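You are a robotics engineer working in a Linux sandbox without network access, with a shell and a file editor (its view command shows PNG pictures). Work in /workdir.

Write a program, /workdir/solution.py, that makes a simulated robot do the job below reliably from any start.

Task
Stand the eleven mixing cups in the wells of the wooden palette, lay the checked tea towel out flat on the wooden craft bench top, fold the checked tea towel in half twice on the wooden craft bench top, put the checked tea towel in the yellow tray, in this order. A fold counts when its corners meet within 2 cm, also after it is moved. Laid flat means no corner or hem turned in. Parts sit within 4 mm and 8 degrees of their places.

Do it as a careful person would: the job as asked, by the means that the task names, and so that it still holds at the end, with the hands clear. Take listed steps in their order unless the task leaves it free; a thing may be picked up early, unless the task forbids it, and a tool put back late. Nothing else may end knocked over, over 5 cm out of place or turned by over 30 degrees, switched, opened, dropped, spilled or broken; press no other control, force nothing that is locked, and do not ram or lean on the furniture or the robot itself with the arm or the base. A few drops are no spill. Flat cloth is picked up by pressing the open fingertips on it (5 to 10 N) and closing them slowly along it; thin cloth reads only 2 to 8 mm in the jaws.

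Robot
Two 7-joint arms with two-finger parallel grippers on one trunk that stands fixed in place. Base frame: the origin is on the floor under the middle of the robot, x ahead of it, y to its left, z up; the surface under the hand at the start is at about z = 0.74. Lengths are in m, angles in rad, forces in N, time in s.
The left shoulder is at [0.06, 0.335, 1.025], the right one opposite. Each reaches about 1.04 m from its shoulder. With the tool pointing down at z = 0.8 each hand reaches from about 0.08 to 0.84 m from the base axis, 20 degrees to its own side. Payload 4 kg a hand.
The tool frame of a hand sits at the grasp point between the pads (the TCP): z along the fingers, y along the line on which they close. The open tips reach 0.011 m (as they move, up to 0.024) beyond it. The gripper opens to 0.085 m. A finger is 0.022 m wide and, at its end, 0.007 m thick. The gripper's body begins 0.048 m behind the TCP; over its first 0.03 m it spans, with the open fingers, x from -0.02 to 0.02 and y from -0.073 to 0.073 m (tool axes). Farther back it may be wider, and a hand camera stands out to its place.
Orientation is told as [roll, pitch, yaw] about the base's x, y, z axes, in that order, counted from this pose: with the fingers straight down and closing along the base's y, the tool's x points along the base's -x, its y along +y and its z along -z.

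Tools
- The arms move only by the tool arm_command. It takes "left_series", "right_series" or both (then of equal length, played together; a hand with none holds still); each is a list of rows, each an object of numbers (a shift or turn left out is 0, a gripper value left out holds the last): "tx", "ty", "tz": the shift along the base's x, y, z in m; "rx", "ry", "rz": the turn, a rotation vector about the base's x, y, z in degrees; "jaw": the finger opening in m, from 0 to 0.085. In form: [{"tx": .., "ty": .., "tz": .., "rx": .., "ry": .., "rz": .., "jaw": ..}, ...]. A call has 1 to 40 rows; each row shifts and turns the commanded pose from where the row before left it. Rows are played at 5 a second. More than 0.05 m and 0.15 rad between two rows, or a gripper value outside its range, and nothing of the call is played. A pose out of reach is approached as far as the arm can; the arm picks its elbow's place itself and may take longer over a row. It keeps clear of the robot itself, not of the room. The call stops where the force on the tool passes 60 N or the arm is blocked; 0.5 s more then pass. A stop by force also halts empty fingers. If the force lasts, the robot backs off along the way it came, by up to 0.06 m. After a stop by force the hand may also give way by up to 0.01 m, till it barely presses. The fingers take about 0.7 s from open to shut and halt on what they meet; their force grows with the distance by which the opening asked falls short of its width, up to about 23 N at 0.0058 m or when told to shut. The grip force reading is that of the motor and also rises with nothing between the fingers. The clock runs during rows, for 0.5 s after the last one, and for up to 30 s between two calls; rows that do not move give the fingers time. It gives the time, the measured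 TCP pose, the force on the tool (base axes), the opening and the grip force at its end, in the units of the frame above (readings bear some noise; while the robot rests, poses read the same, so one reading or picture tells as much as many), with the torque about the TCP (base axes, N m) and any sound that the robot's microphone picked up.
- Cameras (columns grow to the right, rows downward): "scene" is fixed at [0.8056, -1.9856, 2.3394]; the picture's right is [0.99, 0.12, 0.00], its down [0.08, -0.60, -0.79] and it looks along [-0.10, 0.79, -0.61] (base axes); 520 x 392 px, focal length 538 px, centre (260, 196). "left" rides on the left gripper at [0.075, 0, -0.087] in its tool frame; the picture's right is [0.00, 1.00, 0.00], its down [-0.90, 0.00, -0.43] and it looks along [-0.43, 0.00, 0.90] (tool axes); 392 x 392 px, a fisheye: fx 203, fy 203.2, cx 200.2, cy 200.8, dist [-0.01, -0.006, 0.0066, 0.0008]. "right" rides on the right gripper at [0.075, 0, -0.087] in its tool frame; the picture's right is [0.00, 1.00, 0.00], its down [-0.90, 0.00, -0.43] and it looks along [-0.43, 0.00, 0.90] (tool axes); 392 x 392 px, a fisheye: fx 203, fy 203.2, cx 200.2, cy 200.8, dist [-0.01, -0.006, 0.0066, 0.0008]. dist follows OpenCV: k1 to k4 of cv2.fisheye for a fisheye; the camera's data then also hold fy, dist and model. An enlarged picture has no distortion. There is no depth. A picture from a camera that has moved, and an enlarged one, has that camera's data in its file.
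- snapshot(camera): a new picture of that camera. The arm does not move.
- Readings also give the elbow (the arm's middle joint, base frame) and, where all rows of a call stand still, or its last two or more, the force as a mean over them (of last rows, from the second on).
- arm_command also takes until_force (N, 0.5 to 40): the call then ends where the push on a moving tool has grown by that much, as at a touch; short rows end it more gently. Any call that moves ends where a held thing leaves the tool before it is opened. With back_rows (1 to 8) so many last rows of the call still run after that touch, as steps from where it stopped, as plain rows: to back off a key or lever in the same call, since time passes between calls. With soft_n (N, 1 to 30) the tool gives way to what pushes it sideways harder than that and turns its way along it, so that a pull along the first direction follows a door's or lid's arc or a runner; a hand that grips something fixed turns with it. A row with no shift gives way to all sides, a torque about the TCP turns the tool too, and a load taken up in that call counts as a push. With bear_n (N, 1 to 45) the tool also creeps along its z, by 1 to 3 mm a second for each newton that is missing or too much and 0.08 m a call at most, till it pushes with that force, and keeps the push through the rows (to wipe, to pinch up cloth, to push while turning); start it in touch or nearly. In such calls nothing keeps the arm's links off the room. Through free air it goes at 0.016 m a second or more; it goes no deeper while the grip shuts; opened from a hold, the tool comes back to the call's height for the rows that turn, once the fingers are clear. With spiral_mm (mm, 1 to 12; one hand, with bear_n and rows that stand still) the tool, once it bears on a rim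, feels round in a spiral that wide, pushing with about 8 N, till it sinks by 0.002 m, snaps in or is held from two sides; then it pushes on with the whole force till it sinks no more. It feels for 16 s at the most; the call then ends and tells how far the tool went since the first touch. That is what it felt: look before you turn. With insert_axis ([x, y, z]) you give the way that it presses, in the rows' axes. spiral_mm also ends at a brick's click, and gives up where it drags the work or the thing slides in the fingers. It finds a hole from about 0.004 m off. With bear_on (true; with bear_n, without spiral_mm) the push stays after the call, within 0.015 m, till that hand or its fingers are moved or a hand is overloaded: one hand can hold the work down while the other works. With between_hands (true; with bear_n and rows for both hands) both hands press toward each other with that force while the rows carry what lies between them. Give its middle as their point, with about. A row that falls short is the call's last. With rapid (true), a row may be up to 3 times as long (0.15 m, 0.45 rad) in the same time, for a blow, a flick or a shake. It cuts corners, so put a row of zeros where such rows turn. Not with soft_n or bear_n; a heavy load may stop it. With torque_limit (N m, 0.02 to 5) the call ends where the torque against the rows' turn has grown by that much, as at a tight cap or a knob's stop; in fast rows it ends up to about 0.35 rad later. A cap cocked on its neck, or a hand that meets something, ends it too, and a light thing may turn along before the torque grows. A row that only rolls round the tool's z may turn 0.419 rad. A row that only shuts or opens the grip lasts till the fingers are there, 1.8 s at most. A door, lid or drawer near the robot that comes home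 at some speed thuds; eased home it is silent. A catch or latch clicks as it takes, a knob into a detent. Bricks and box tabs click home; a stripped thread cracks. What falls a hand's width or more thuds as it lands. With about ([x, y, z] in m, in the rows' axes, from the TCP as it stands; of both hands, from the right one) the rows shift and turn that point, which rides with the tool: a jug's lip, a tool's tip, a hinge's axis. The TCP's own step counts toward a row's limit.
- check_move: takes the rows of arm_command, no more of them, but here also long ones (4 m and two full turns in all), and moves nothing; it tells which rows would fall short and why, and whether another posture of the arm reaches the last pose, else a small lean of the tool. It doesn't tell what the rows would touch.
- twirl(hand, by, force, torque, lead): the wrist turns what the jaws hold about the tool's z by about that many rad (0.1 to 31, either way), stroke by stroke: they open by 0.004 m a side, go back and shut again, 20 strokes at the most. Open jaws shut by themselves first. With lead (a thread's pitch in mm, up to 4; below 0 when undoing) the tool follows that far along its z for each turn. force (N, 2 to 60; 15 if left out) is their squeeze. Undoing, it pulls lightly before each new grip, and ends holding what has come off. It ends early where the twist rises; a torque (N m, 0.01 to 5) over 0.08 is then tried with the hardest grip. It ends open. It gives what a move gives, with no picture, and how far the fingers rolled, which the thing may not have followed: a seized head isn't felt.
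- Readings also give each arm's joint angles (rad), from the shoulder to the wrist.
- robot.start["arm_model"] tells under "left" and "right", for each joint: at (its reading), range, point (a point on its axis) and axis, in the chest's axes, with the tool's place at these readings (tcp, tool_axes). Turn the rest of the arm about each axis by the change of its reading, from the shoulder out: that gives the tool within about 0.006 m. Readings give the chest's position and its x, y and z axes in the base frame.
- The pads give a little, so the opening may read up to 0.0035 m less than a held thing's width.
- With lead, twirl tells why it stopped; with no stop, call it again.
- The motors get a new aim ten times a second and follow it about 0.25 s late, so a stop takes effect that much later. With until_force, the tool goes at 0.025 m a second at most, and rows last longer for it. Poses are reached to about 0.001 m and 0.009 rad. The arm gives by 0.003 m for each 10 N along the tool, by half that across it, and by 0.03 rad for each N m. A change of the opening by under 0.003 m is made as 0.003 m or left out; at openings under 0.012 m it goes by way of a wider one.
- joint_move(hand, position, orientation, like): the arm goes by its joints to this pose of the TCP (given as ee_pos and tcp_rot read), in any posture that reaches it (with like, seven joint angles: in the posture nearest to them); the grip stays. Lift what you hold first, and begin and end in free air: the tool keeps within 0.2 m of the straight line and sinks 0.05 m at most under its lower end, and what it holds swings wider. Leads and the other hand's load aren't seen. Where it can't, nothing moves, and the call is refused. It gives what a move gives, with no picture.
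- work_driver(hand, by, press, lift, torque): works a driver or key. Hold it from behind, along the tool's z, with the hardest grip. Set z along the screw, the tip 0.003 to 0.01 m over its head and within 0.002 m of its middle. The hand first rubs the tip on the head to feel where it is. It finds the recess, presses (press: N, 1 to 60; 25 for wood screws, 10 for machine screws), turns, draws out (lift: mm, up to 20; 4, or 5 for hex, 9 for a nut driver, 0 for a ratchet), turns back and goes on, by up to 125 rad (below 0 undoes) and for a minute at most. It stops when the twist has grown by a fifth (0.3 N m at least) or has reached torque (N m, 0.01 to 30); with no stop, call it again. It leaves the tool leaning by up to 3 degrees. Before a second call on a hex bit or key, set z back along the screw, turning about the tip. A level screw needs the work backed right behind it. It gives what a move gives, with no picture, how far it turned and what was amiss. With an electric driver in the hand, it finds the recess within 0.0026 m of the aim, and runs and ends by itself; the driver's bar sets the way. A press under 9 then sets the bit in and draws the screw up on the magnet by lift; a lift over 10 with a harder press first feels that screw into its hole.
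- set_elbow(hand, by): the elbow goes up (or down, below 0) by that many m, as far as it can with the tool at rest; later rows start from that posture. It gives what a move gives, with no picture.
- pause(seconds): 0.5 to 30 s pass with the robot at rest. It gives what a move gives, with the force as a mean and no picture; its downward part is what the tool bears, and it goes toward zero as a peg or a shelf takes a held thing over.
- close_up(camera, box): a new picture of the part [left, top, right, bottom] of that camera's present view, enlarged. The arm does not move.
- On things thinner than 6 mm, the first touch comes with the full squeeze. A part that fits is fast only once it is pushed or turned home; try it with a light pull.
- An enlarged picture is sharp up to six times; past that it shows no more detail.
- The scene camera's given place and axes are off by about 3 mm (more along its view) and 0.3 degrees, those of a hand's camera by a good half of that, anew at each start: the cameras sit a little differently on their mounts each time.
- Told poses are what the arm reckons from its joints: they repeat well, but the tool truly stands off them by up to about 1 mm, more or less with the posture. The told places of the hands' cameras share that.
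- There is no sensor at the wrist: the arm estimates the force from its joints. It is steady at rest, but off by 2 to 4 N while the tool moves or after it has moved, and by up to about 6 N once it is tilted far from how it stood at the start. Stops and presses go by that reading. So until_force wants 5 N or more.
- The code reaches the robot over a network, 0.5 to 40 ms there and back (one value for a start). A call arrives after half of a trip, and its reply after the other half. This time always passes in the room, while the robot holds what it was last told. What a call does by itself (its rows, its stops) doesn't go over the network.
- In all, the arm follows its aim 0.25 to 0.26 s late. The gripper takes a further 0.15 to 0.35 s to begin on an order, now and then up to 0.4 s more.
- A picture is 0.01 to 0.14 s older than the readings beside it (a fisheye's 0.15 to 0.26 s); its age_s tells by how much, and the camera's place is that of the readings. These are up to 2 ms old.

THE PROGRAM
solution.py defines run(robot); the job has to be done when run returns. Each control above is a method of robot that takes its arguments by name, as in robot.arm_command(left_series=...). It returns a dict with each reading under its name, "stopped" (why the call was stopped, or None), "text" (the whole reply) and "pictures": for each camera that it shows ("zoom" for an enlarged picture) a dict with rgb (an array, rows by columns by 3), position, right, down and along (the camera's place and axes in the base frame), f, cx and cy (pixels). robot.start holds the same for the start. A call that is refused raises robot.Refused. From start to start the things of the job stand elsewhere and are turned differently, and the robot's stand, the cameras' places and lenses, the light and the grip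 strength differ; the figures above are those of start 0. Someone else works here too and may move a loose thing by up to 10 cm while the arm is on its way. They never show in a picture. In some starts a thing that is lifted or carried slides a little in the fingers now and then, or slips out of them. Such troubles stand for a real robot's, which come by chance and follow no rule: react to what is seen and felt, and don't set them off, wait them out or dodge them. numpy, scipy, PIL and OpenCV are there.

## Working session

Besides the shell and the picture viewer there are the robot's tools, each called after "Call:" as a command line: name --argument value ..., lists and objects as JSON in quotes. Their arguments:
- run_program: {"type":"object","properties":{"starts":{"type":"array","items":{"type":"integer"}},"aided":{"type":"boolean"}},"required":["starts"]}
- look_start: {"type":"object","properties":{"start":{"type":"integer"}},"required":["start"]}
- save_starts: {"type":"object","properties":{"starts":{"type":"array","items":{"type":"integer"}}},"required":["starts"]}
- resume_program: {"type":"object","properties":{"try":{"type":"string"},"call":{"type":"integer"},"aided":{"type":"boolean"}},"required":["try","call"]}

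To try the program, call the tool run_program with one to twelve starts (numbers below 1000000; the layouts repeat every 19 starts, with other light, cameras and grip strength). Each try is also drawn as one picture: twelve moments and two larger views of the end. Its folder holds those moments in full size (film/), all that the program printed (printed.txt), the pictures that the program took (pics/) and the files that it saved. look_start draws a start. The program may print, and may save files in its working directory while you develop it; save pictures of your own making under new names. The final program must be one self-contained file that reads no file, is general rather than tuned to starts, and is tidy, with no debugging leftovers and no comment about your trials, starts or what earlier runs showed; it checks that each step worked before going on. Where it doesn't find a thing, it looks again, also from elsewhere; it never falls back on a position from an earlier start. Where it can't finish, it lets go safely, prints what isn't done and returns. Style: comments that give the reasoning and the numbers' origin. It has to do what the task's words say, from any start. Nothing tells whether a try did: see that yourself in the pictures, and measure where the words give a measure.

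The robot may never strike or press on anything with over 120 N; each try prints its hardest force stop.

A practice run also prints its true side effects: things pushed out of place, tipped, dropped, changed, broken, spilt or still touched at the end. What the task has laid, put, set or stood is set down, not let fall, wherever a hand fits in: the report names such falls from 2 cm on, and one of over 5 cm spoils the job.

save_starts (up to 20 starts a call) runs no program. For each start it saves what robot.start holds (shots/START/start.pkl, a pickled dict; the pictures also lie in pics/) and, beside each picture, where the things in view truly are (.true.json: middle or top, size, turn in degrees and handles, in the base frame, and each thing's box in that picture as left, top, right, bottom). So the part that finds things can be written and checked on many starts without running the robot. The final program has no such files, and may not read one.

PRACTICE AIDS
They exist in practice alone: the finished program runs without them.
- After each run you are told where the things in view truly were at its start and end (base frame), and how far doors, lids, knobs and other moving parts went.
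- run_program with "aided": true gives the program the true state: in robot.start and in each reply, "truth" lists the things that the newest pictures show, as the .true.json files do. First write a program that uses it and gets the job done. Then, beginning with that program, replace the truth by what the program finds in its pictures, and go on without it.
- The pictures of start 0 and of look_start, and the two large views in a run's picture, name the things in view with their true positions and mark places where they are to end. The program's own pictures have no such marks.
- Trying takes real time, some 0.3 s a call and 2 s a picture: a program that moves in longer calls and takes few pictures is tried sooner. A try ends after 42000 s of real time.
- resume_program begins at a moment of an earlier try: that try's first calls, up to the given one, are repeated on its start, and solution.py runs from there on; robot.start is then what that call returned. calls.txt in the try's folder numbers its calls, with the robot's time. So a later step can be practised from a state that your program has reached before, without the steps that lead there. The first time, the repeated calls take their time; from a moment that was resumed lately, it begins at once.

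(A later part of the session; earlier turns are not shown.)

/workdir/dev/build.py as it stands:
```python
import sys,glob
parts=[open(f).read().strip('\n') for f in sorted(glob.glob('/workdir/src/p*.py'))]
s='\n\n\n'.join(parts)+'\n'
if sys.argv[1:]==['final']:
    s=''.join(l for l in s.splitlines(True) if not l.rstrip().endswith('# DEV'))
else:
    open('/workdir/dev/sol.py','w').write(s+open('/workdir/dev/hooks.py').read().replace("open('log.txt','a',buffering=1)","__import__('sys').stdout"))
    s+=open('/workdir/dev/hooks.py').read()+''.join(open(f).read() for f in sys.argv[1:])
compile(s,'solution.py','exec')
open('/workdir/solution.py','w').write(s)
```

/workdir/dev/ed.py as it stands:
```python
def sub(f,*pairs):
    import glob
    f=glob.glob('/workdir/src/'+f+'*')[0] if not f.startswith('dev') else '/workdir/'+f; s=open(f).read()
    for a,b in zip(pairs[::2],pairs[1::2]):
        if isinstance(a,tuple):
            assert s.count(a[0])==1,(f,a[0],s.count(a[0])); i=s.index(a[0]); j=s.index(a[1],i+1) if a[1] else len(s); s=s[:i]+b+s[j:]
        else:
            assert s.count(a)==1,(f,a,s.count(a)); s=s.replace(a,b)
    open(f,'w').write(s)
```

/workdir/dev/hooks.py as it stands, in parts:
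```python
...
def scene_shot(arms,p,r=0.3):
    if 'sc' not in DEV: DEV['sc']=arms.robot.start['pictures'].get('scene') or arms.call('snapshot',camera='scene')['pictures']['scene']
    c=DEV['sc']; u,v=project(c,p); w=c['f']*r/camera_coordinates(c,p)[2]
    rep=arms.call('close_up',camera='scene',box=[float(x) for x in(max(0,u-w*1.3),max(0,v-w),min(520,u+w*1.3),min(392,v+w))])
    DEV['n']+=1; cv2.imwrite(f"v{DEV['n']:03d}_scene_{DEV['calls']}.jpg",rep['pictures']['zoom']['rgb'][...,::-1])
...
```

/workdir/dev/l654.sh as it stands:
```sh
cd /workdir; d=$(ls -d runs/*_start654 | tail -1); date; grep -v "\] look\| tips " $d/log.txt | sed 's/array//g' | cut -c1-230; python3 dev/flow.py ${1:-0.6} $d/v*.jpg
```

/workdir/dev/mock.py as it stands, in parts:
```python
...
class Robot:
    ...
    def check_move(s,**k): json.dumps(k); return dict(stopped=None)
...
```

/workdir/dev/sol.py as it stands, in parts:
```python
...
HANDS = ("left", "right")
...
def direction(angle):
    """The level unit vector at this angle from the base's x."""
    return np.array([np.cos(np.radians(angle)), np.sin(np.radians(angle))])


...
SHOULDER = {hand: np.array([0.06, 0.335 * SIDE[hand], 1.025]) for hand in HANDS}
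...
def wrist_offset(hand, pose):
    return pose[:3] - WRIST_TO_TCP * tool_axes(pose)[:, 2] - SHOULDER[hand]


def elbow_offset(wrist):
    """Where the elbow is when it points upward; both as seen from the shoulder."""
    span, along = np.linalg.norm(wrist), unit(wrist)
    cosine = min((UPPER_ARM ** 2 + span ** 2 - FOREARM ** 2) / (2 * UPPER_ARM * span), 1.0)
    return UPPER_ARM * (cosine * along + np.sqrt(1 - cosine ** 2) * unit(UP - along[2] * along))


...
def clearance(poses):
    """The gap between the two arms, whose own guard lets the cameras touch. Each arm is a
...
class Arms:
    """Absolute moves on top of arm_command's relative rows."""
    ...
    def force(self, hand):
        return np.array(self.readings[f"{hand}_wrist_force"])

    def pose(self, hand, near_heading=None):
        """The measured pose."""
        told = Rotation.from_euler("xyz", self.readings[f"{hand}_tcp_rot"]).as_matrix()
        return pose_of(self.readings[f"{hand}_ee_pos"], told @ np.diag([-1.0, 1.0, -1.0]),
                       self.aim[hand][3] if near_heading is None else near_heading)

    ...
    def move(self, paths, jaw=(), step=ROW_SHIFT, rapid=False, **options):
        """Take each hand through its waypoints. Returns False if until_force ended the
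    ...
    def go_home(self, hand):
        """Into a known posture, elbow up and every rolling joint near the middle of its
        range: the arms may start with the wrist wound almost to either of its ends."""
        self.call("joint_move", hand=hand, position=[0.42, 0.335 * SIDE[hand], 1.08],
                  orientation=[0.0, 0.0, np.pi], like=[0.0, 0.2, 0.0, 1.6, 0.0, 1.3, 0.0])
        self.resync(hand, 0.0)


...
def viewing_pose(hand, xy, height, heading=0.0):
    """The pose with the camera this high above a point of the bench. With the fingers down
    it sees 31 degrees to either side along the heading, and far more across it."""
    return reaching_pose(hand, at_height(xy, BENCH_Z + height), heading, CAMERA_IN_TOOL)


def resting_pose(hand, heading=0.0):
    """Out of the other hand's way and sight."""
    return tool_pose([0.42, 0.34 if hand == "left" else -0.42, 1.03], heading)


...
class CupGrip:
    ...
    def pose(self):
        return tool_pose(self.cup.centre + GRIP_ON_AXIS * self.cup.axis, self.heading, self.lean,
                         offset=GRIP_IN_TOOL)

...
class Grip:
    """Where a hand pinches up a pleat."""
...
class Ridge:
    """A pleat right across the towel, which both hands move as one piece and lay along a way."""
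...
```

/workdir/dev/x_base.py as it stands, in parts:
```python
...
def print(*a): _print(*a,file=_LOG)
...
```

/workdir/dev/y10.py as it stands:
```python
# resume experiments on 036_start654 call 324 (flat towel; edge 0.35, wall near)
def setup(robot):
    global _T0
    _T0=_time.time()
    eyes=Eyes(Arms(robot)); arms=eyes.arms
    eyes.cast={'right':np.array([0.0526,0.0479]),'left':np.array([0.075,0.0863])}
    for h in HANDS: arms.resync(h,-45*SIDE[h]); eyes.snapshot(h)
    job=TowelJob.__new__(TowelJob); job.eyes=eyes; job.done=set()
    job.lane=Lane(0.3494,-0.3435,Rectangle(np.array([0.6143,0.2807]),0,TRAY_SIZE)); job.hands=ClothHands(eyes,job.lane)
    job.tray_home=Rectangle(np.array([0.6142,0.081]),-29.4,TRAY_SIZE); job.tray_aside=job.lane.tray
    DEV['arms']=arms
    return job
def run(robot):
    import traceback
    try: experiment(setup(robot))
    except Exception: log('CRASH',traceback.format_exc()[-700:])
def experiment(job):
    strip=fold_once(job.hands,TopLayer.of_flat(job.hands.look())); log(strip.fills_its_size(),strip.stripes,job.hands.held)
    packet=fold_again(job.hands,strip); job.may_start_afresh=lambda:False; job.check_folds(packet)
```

View /workdir/view/m.jpg

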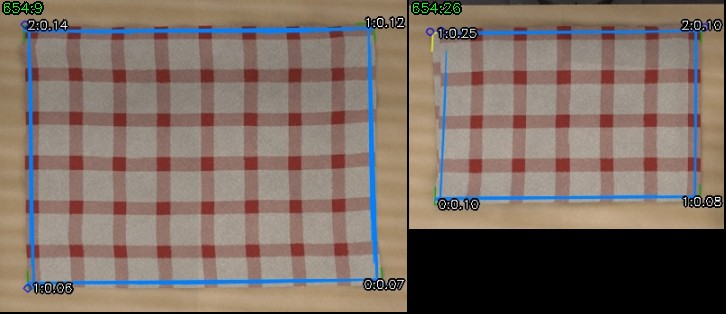

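```bash
cd /workdir && cat > dev/z4.py <<'E'
def run(robot):
    import re
    arms=Arms(robot)
    for h in reversed(HANDS): arms.go_home(h)
    arms.move({'right':viewing_pose('right',(0.47,-0.025),0.35,90),'left':resting_pose('left',-90)},rapid=True)
    away,left=direction(0),direction(90)
    def P(x,y,h,leans,tilt=0):
        ends=np.array([[x,y],[x+0.117,y]])
        R=Ridge([Grip(hand,p,away,left,0.05,heading=t,lean=-l) for hand,p,t,l in zip(HANDS,ends,(-180,0),leans)],left)
        return {g.hand:R.pose(g,R.middle,h,tilt) for g in R.grips}
    def check(S):
        rows,_=arms.rows({h:[s[h] for s in S] for h in HANDS},0.3,45.); r=robot.check_move(**{h+'_series':rows[h] for h in HANDS}); n=len(rows['left'])
        return ''.join(k[0]+str(int(re.findall(r'\d+',v)[0])-n)+('M' if 'meet' in v else 'r') for k,v in r.items() if 'fall short' in k)
    arms.move(P(0.422,-0.14,0.09,(0,10)))
    print(arms.readings['left_elbow'],arms.readings['right_elbow'])
    for tilt in(0,12):
      for y in(-0.16,-0.12,-0.08,-0.04):
        out=[]
        for L in((10,10),(20,0),(20,10),(30,0),(30,10),(30,-10)):
            S=[P(0.422,y,0.1,(10,10)),P(0.422,y,0.281,L,tilt)]
            out.append(f"{L[0]}/{L[1]}:{clearance(S[-1])*1000:.0f}{check(S)}")
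        print(tilt,y,*out)
    for y in(-0.04,-0.08,-0.12):
        try: arms.move(P(0.422,y,0.281,(20,10)),step=0.02)
        except Trouble as t: print(t)
        print(y,[np.round(arms.readings[h+'_elbow']-SHOULDER[h]-elbow_offset(wrist_offset(h,arms.pose(h))),3) for h in HANDS],arms.force('left'))
    scene_shot(arms,np.array([0.35,-0.15,1.25]),0.35)
E
python3 dev/build.py dev/z4.py
```

```text
(no output)
```

Call:
run_program --starts '[654]' --aided true

```text
start 654: the program ran to its end; ended at 28 s after 56 calls; force stops 0; side effects: none; picture: runs/052_start654/film.png
truly, at the start (base frame, m): mixing cup middle [0.413, -0.396, 0.764], turned -87.0 degrees; mixing cup middle [0.418, -0.447, 0.764], turned -90.0 degrees; mixing cup middle [0.418, -0.513, 0.764], turned -90.0 degrees; mixing cup middle [0.418, -0.579, 0.764], turned -90.0 degrees; mixing cup middle [0.474, -0.414, 0.764], turned -90.0 degrees; mixing cup middle [0.474, -0.48, 0.764], turned -90.0 degrees; mixing cup middle [0.474, -0.546, 0.764], turned -90.0 degrees; mixing cup middle [0.539, -0.359, 0.764], turned 171.0 degrees; mixing cup middle [0.534, -0.467, 0.764], turned -54.0 degrees; mixing cup middle [0.469, -0.598, 0.764], turned -20.0 degrees; mixing cup middle [0.53, -0.579, 0.764], turned -90.0 degrees; checked tea towel middle [0.652, -0.197, 0.759], its own corners [[0.615, -0.238, 0.741], [0.587, -0.115, 0.741], [0.631, -0.101, 0.741], [0.739, -0.264, 0.741]], 32% lying open; wooden craft bench top top [0.745, -0.155, 0.74], turned -90.0 degrees; towel tray top [0.614, 0.079, 0.744], turned -119.0 degrees; yellow tray middle [0.614, 0.079, 0.752], turned -119.0 degrees; cup board middle [0.56, -0.48, 0.748], turned -90.0 degrees
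truly, at the end (base frame, m): mixing cup middle [0.413, -0.396, 0.764], turned -87.0 degrees; mixing cup middle [0.418, -0.447, 0.764], turned -90.0 degrees; mixing cup middle [0.418, -0.513, 0.764], turned -90.0 degrees; mixing cup middle [0.418, -0.579, 0.764], turned -90.0 degrees; mixing cup middle [0.474, -0.414, 0.764], turned -90.0 degrees; mixing cup middle [0.474, -0.48, 0.764], turned -90.0 degrees; mixing cup middle [0.474, -0.546, 0.764], turned -90.0 degrees; mixing cup middle [0.539, -0.359, 0.764], turned 171.0 degrees; mixing cup middle [0.534, -0.467, 0.764], turned -54.0 degrees; mixing cup middle [0.469, -0.598, 0.764], turned -20.0 degrees; mixing cup middle [0.53, -0.579, 0.764], turned -90.0 degrees; checked tea towel middle [0.652, -0.197, 0.759], its own corners [[0.615, -0.238, 0.741], [0.587, -0.115, 0.741], [0.631, -0.101, 0.741], [0.739, -0.264, 0.741]], 32% lying open; wooden craft bench top top [0.745, -0.155, 0.74], turned -90.0 degrees; towel tray top [0.614, 0.079, 0.744], turned -119.0 degrees; yellow tray middle [0.614, 0.079, 0.752], turned -119.0 degrees
[0.3209, 0.131, 1.2879] [0.342, -0.2339, 1.3212]
0 -0.16 10/10:-17l0M 20/0:2l0M 20/10:3l0M 30/0:32 30/10:18 30/-10:28
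0 -0.12 10/10:-3l0M 20/0:13l0M 20/10:19l0M 30/0:44 30/10:39 30/-10:37
0 -0.08 10/10:10l0M 20/0:23 20/10:33 30/0:56 30/10:58 30/-10:46
0 -0.04 10/10:20 20/0:33 20/10:46 30/0:64 30/10:71 30/-10:50
12 -0.16 10/10:3l0M 20/0:18 20/10:24l0M 30/0:47 30/10:42 30/-10:40
12 -0.12 10/10:12l0M 20/0:28 20/10:34 30/0:58 30/10:56 30/-10:47
12 -0.08 10/10:19 20/0:35 20/10:42 30/0:64 30/10:62 30/-10:50
12 -0.04 10/10:23 20/0:40 20/10:44 30/0:64 30/10:62 30/-10:50
-0.04 [array([ 0.051,  0.03 , -0.005]), array([-0.   , -0.002,  0.003])] [ 0.1 -0.9 -1.3]
-0.08 [array([ 0.057,  0.028, -0.007]), array([-0.001, -0.001,  0.002])] [ 0.4 -1.4 -0.3]
left hand out of reach, approached as far as the arm can: row 3 (row 3: the arm would meet the other arm; short by 0.009 m and 0.0 rad)
-0.12 [array([ 0.058,  0.027, -0.007]), array([-0.001, -0.001,  0.001])] [ 0.7 -1.5  0.2]
```

```bash
cd /workdir && python3 - <<'E'
import sys; sys.path.insert(0,'dev')
from ed import sub
sub('p8','HANG_Y = -0.12 ','HANG_Y = -0.10 ','-70 * height','-90 * height')
E
python3 dev/build.py dev/y10.py && KIN=1 N=1 python3 dev/mock.py 654 exp | tail -12
```

```text
27 clear 0.007 | l [ 0.425 -0.16   0.828] span,q5,q6,q6,q7,ely [0.64 0.42 1.06 1.24 1.92 0.34] | r [ 0.541 -0.156  0.83 ] span,q5,q6,q6,q7,ely [ 0.58  0.15  1.18  1.25  0.82 -0.25]
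28 clear 0.017 | l [ 0.425 -0.16   0.743] span,q5,q6,q6,q7,ely [0.63 0.46 1.07 1.17 1.91 0.1 ] | r [ 0.541 -0.156  0.745] span,q5,q6,q6,q7,ely [ 0.57  0.09  1.    1.11  0.21 -0.24]
29 clear 0.030 | l [ 0.424 -0.135  0.742] span,q5,q6,q6,q7,ely [0.63 0.47 1.01 1.07 1.89 0.1 ] | r [ 0.54  -0.131  0.744] span,q5,q6,q6,q7,ely [ 0.57  0.1   1.    1.01  0.24 -0.22]
32 clear 0.026 | l [ 0.424 -0.135  0.762] span,q5,q6,q6,q7,ely [0.61 0.46 1.03 1.05 1.9  0.11] | r [ 0.54  -0.131  0.764] span,q5,q6,q6,q7,ely [ 0.58  0.1   1.03  1.05  0.24 -0.22]
33 clear 0.029 | l [ 0.423 -0.1    1.025] span,q5,q6,q6,q7,ely [0.6  0.62 0.96 1.24 1.87 0.19] | r [ 0.539 -0.096  1.022] span,q5,q6,q6,q7,ely [ 0.67  0.1   1.09  1.75  0.37 -0.21]
36 clear 0.036 | l [0.416 0.08  0.841] span,q5,q6,q6,q7,ely [0.57 0.63 0.61 1.2  2.15 0.3 ] | r [0.533 0.084 0.841] span,q5,q6,q6,q7,ely [ 0.72  0.12  1.51  1.73  0.72 -0.07]
40 clear 0.028 | l [ 0.422 -0.092  0.754] span,q5,q6,q6,q7,ely [0.56 0.48 0.68 0.89 1.97 0.24] | r [ 0.538 -0.089  0.755] span,q5,q6,q6,q7,ely [ 0.68  0.11  1.08  1.46  0.58 -0.12]
43 clear 0.028 | l [ 0.422 -0.092  0.754] span,q5,q6,q6,q7,ely [0.56 0.41 0.89 0.89 1.95 0.14] | r [ 0.538 -0.089  0.755] span,q5,q6,q6,q7,ely [ 0.59  0.09  1.08  1.08  0.34 -0.19]
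44 clear 0.009 | l [ 0.422 -0.092  0.834] span,q5,q6,q6,q7,ely [0.58 0.39 0.93 1.06 1.98 0.16] | r [ 0.538 -0.089  0.835] span,q5,q6,q6,q7,ely [ 0.61  0.09  1.12  1.25  0.35 -0.2 ]
48 clear 0.027 | l [0.42  0.34  1.006] span,q5,q6,q6,q7,ely [0.56 0.32 1.   1.24 1.91 0.34] | r [ 0.471 -0.13   0.929] span,q5,q6,q6,q7,ely [ 0.6   0.19  1.11  1.23  0.95 -0.21]
51 clear 0.216 | l [0.42  0.34  1.006] span,q5,q6,q6,q7,ely [0.48 0.01 1.24 1.24 1.59 0.34] | r [ 0.466 -0.052  0.929] span,q5,q6,q6,q7,ely [ 0.55  0.21  1.16  1.16  0.8  -0.26]
mock time 75.30000000000003
```

Call:
resume_program --try "036_start654" --call 324 --aided true

```text
start 654: the program ran to its end; ended at 490 s after 55 calls; force stops 0; side effects: towel tray was pushed out of place; picture: runs/053_start654/film.png
truly, at the start (base frame, m): mixing cup middle [0.413, -0.396, 0.764], turned -87.0 degrees; mixing cup middle [0.418, -0.447, 0.764], turned -90.0 degrees; mixing cup middle [0.418, -0.513, 0.764], turned -90.0 degrees; mixing cup middle [0.418, -0.579, 0.764], turned -90.0 degrees; mixing cup middle [0.474, -0.414, 0.764], turned -90.0 degrees; mixing cup middle [0.474, -0.48, 0.764], turned -90.0 degrees; mixing cup middle [0.474, -0.546, 0.764], turned -90.0 degrees; mixing cup middle [0.539, -0.359, 0.764], turned 171.0 degrees; mixing cup middle [0.534, -0.467, 0.764], turned -54.0 degrees; mixing cup middle [0.469, -0.598, 0.764], turned -20.0 degrees; mixing cup middle [0.53, -0.579, 0.764], turned -90.0 degrees; checked tea towel middle [0.652, -0.197, 0.759], its own corners [[0.615, -0.238, 0.741], [0.587, -0.115, 0.741], [0.631, -0.101, 0.741], [0.739, -0.264, 0.741]], 32% lying open; wooden craft bench top top [0.745, -0.155, 0.74], turned -90.0 degrees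; towel tray top [0.614, 0.079, 0.744], turned -119.0 degrees; yellow tray middle [0.614, 0.079, 0.752], turned -119.0 degrees; cup board middle [0.56, -0.48, 0.748], turned -90.0 degrees
truly, at the end (base frame, m): mixing cup middle [0.603, -0.401, 0.769], turned -87.0 degrees; mixing cup middle [0.602, -0.454, 0.769], turned -90.0 degrees; checked tea towel middle [0.461, 0.015, 0.746], its own corners [[0.36, -0.046, 0.741], [0.386, -0.067, 0.741], [0.364, -0.039, 0.743], [0.362, -0.032, 0.769]], 27% lying open; wooden craft bench top top [0.745, -0.155, 0.74], turned -90.0 degrees; towel tray top [0.614, 0.278, 0.744], turned -90.0 degrees; yellow tray middle [0.614, 0.278, 0.752], turned -90.0 degrees
```

```bash
cd /workdir && sh dev/l654.sh 0.9
```

```text
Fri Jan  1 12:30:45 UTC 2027
[9 413s 19r]   TRUE  [[0.399, -0.301, 0.741], [0.398, 0.086, 0.741], [0.689, 0.096, 0.749], [0.692, -0.298, 0.743]] 0.97 0.749
[9 413s 19r] == fold 1 -89 [-2. -2.]
[10 413s 24r]   !! check_move  left hand would fall short: row 5 (row 5: the arm would meet the other arm; short by 0.019 m and 0.0 rad; another posture of the arm reaches the last pose)
[11 413s 26r]   ridge [('left', ([ 0.4403, -0.1068]), 1, 10), ('right', ([ 0.6529, -0.1042]), 1, -10)]
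[14 431s 293r] pinched [('left', ([ 0.4403, -0.1068]), 0.0028, ([1.1, 1.9, 9.4]), 0.7666), ('right', ([ 0.6529, -0.1042]), 0.0036, ([-1.8,  0.9,  9.8]), 0.7657)]
[15 433s 341r]   lifted [0.002, 0.002]
[16 440s 488r]   TRUE carried [[0.267, 0.116, 0.774], [0.269, 0.109, 0.773], [0.279, -0.166, 0.772], [0.248, -0.157, 0.777]] 0.09 0.97
[17 445s 587r]   TRUE carried [[0.373, 0.125, 0.742], [0.372, 0.118, 0.741], [0.377, -0.179, 0.741], [0.377, -0.167, 0.746]] 0.48 0.763
[26 455s 645r]   TRUE  [[0.373, 0.125, 0.742], [0.372, 0.118, 0.741], [0.377, -0.179, 0.741], [0.377, -0.167, 0.746]] 0.51 0.754
[26 455s 645r] RESULT [ 7. 13.] share 0.507 body [1. 2.] box [2. 7.]
[26 455s 645r] True [ 1. -1.] {}
[26 455s 645r] == fold 2 [[ 0.3749 -0.1771]
 [ 0.5697 -0.1738]] [[ 0.4224 -0.1395]
 [ 0.5392 -0.1372]]
[30 467s 753r] pinched [('left', ([ 0.4228, -0.1645]), 0.0032, ([-0.5, -2.4,  8. ]), 0.7658), ('right', ([ 0.5395, -0.1622]), 0.0092, ([-1. , -1.3,  9.2]), 0.7666)]
[32 467s 758r]   TRUE shut [[0.373, 0.124, 0.742], [0.373, 0.117, 0.741], [0.384, -0.161, 0.746], [0.381, -0.137, 0.771]] 0.46 0.771
[33 469s 790r]   lifted [0.0028, 0.0092]
[34 472s 858r]   TRUE carried [[0.387, -0.115, 0.761], [0.397, -0.113, 0.764], [0.382, -0.115, 1.012], [0.375, -0.093, 1.039]] 0.08 1.053
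[36 472s 862r]   TRUE hang [[0.381, -0.104, 0.762], [0.395, -0.108, 0.763], [0.382, -0.115, 1.012], [0.375, -0.093, 1.039]] 0.08 1.053
[37 477s 972r]   TRUE carried [[0.359, -0.043, 0.741], [0.387, -0.065, 0.741], [0.377, 0.065, 0.838], [0.377, 0.086, 0.864]] 0.3 0.865
[40 479s 1002r] tail [[ 0.3606 -0.0547]
 [ 0.5553 -0.0664]] [[-0.0127  0.1226]
 [-0.0127  0.1076]]
[41 481s 1052r]   TRUE carried [[0.36, -0.046, 0.741], [0.387, -0.066, 0.741], [0.367, -0.034, 0.758], [0.37, -0.013, 0.785]] 0.27 0.785
[43 481s 1057r]   TRUE over [[0.36, -0.046, 0.741], [0.387, -0.066, 0.741], [0.366, -0.033, 0.757], [0.37, -0.013, 0.785]] 0.27 0.785
[48 485s 1096r]   TRUE left [[0.36, -0.046, 0.741], [0.386, -0.067, 0.741], [0.364, -0.039, 0.743], [0.362, -0.032, 0.769]] 0.27 0.77
[55 489s 1116r]   TRUE  [[0.36, -0.046, 0.741], [0.386, -0.067, 0.741], [0.364, -0.039, 0.743], [0.362, -0.032, 0.769]] 0.27 0.77
[55 489s 1116r]   layers [[2.0, 2.0], [0.0, -18.0], [0.0, -1.0]]
[55 489s 1116r] RESULT est 19.9
[55 489s 1116r] RESULT [ 8. 31. 51.] share 0.26 body [4. 3.] box [15.  7.]
[55 489s 1116r]   layers [[2.0, 2.0], [0.0, -18.0], [0.0, -1.0]]
(1065, 1793, 3)
```

View /workdir/view/m.jpg

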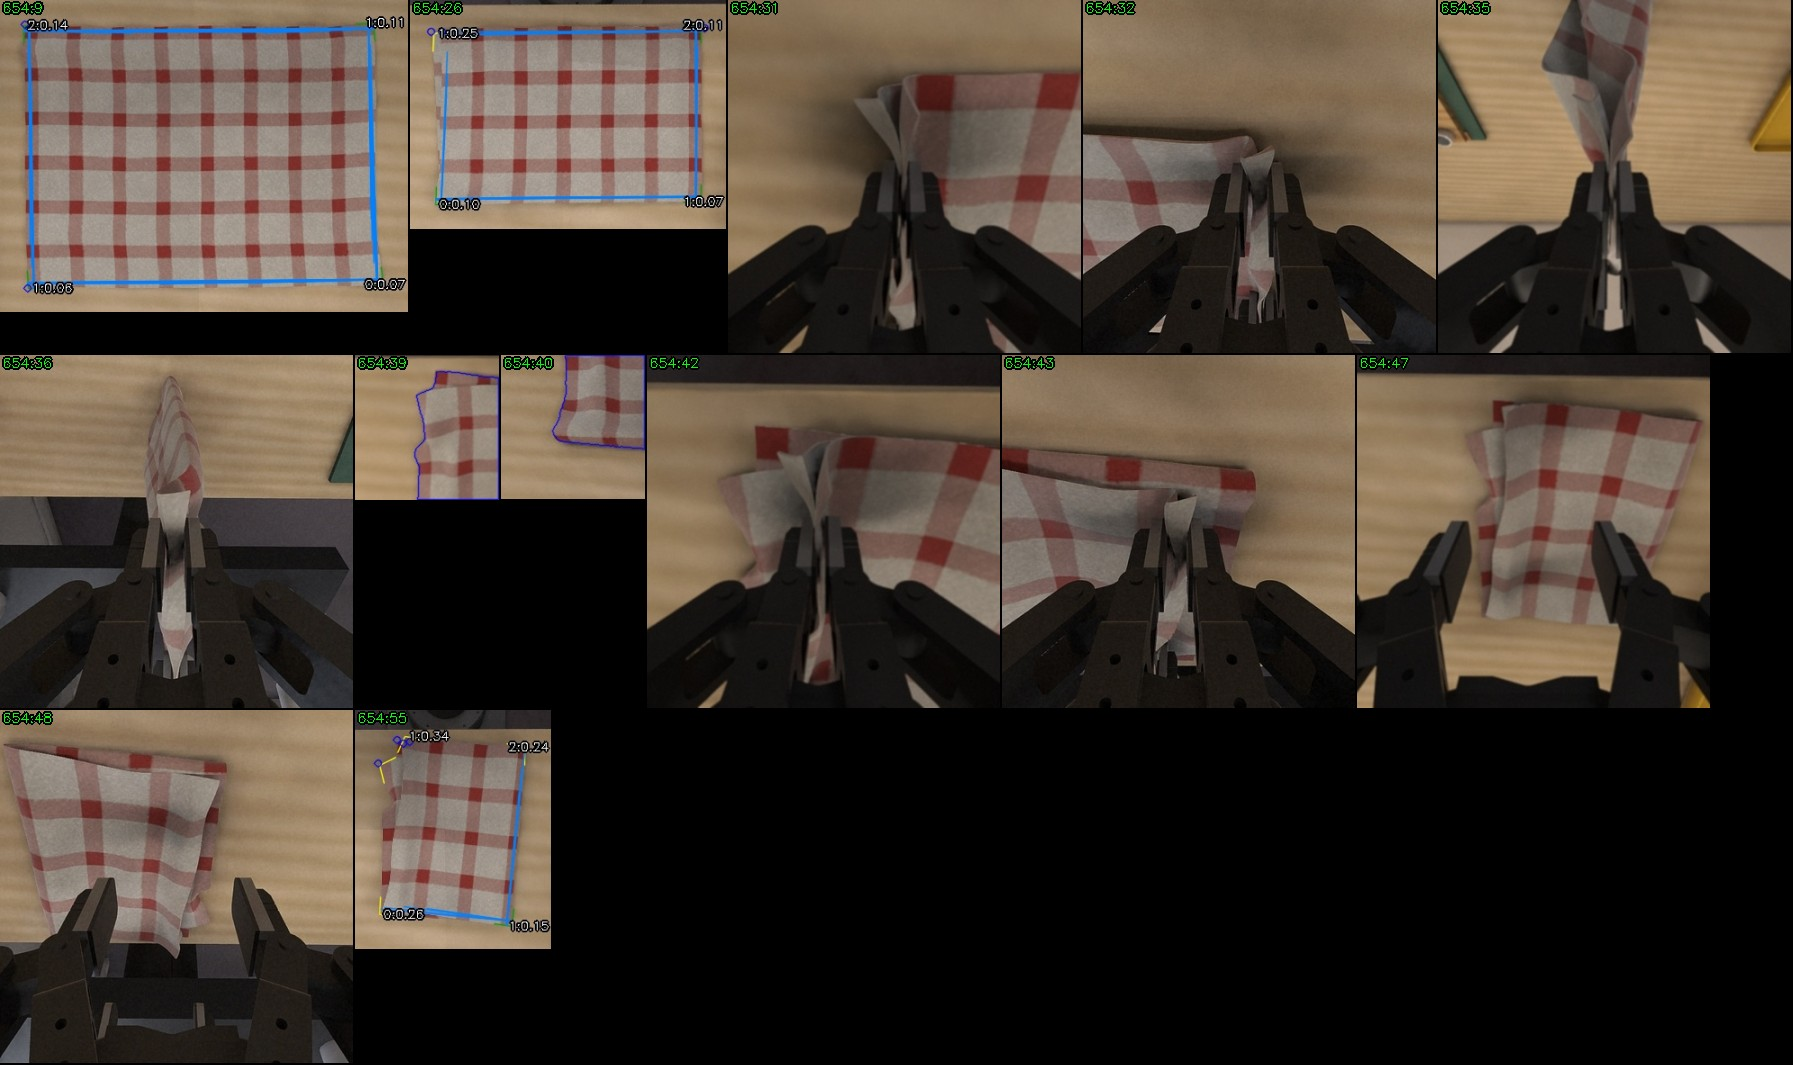

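```bash
cd /workdir && ls && ls src src_bak9 && wc -l src/*
```

```text
dev
pics
runs
shots
solution.py
src
src_bak10
src_bak11
src_bak12
src_bak13
src_bak8
src_bak9
start0
view
src:
p0_head.py
p1_arms.py
p2_views.py
p3_bench.py
p4_cups_seen.py
p5_cups_job.py
p6_towel_seen.py
p7_towel_hands.py
p8_towel_job.py
p9_run.py

src_bak9:
p0_head.py
p1_arms.py
p2_views.py
p3_bench.py
p4_cups_seen.py
p5_cups_job.py
p6_towel_seen.py
p7_towel_hands.py
p8_towel_job.py
p9_run.py
    76 src/p0_head.py
   243 src/p1_arms.py
   158 src/p2_views.py
   139 src/p3_bench.py
   188 src/p4_cups_seen.py
   262 src/p5_cups_job.py
   276 src/p6_towel_seen.py
   419 src/p7_towel_hands.py
   316 src/p8_towel_job.py
   136 src/p9_run.py
  2213 total
```

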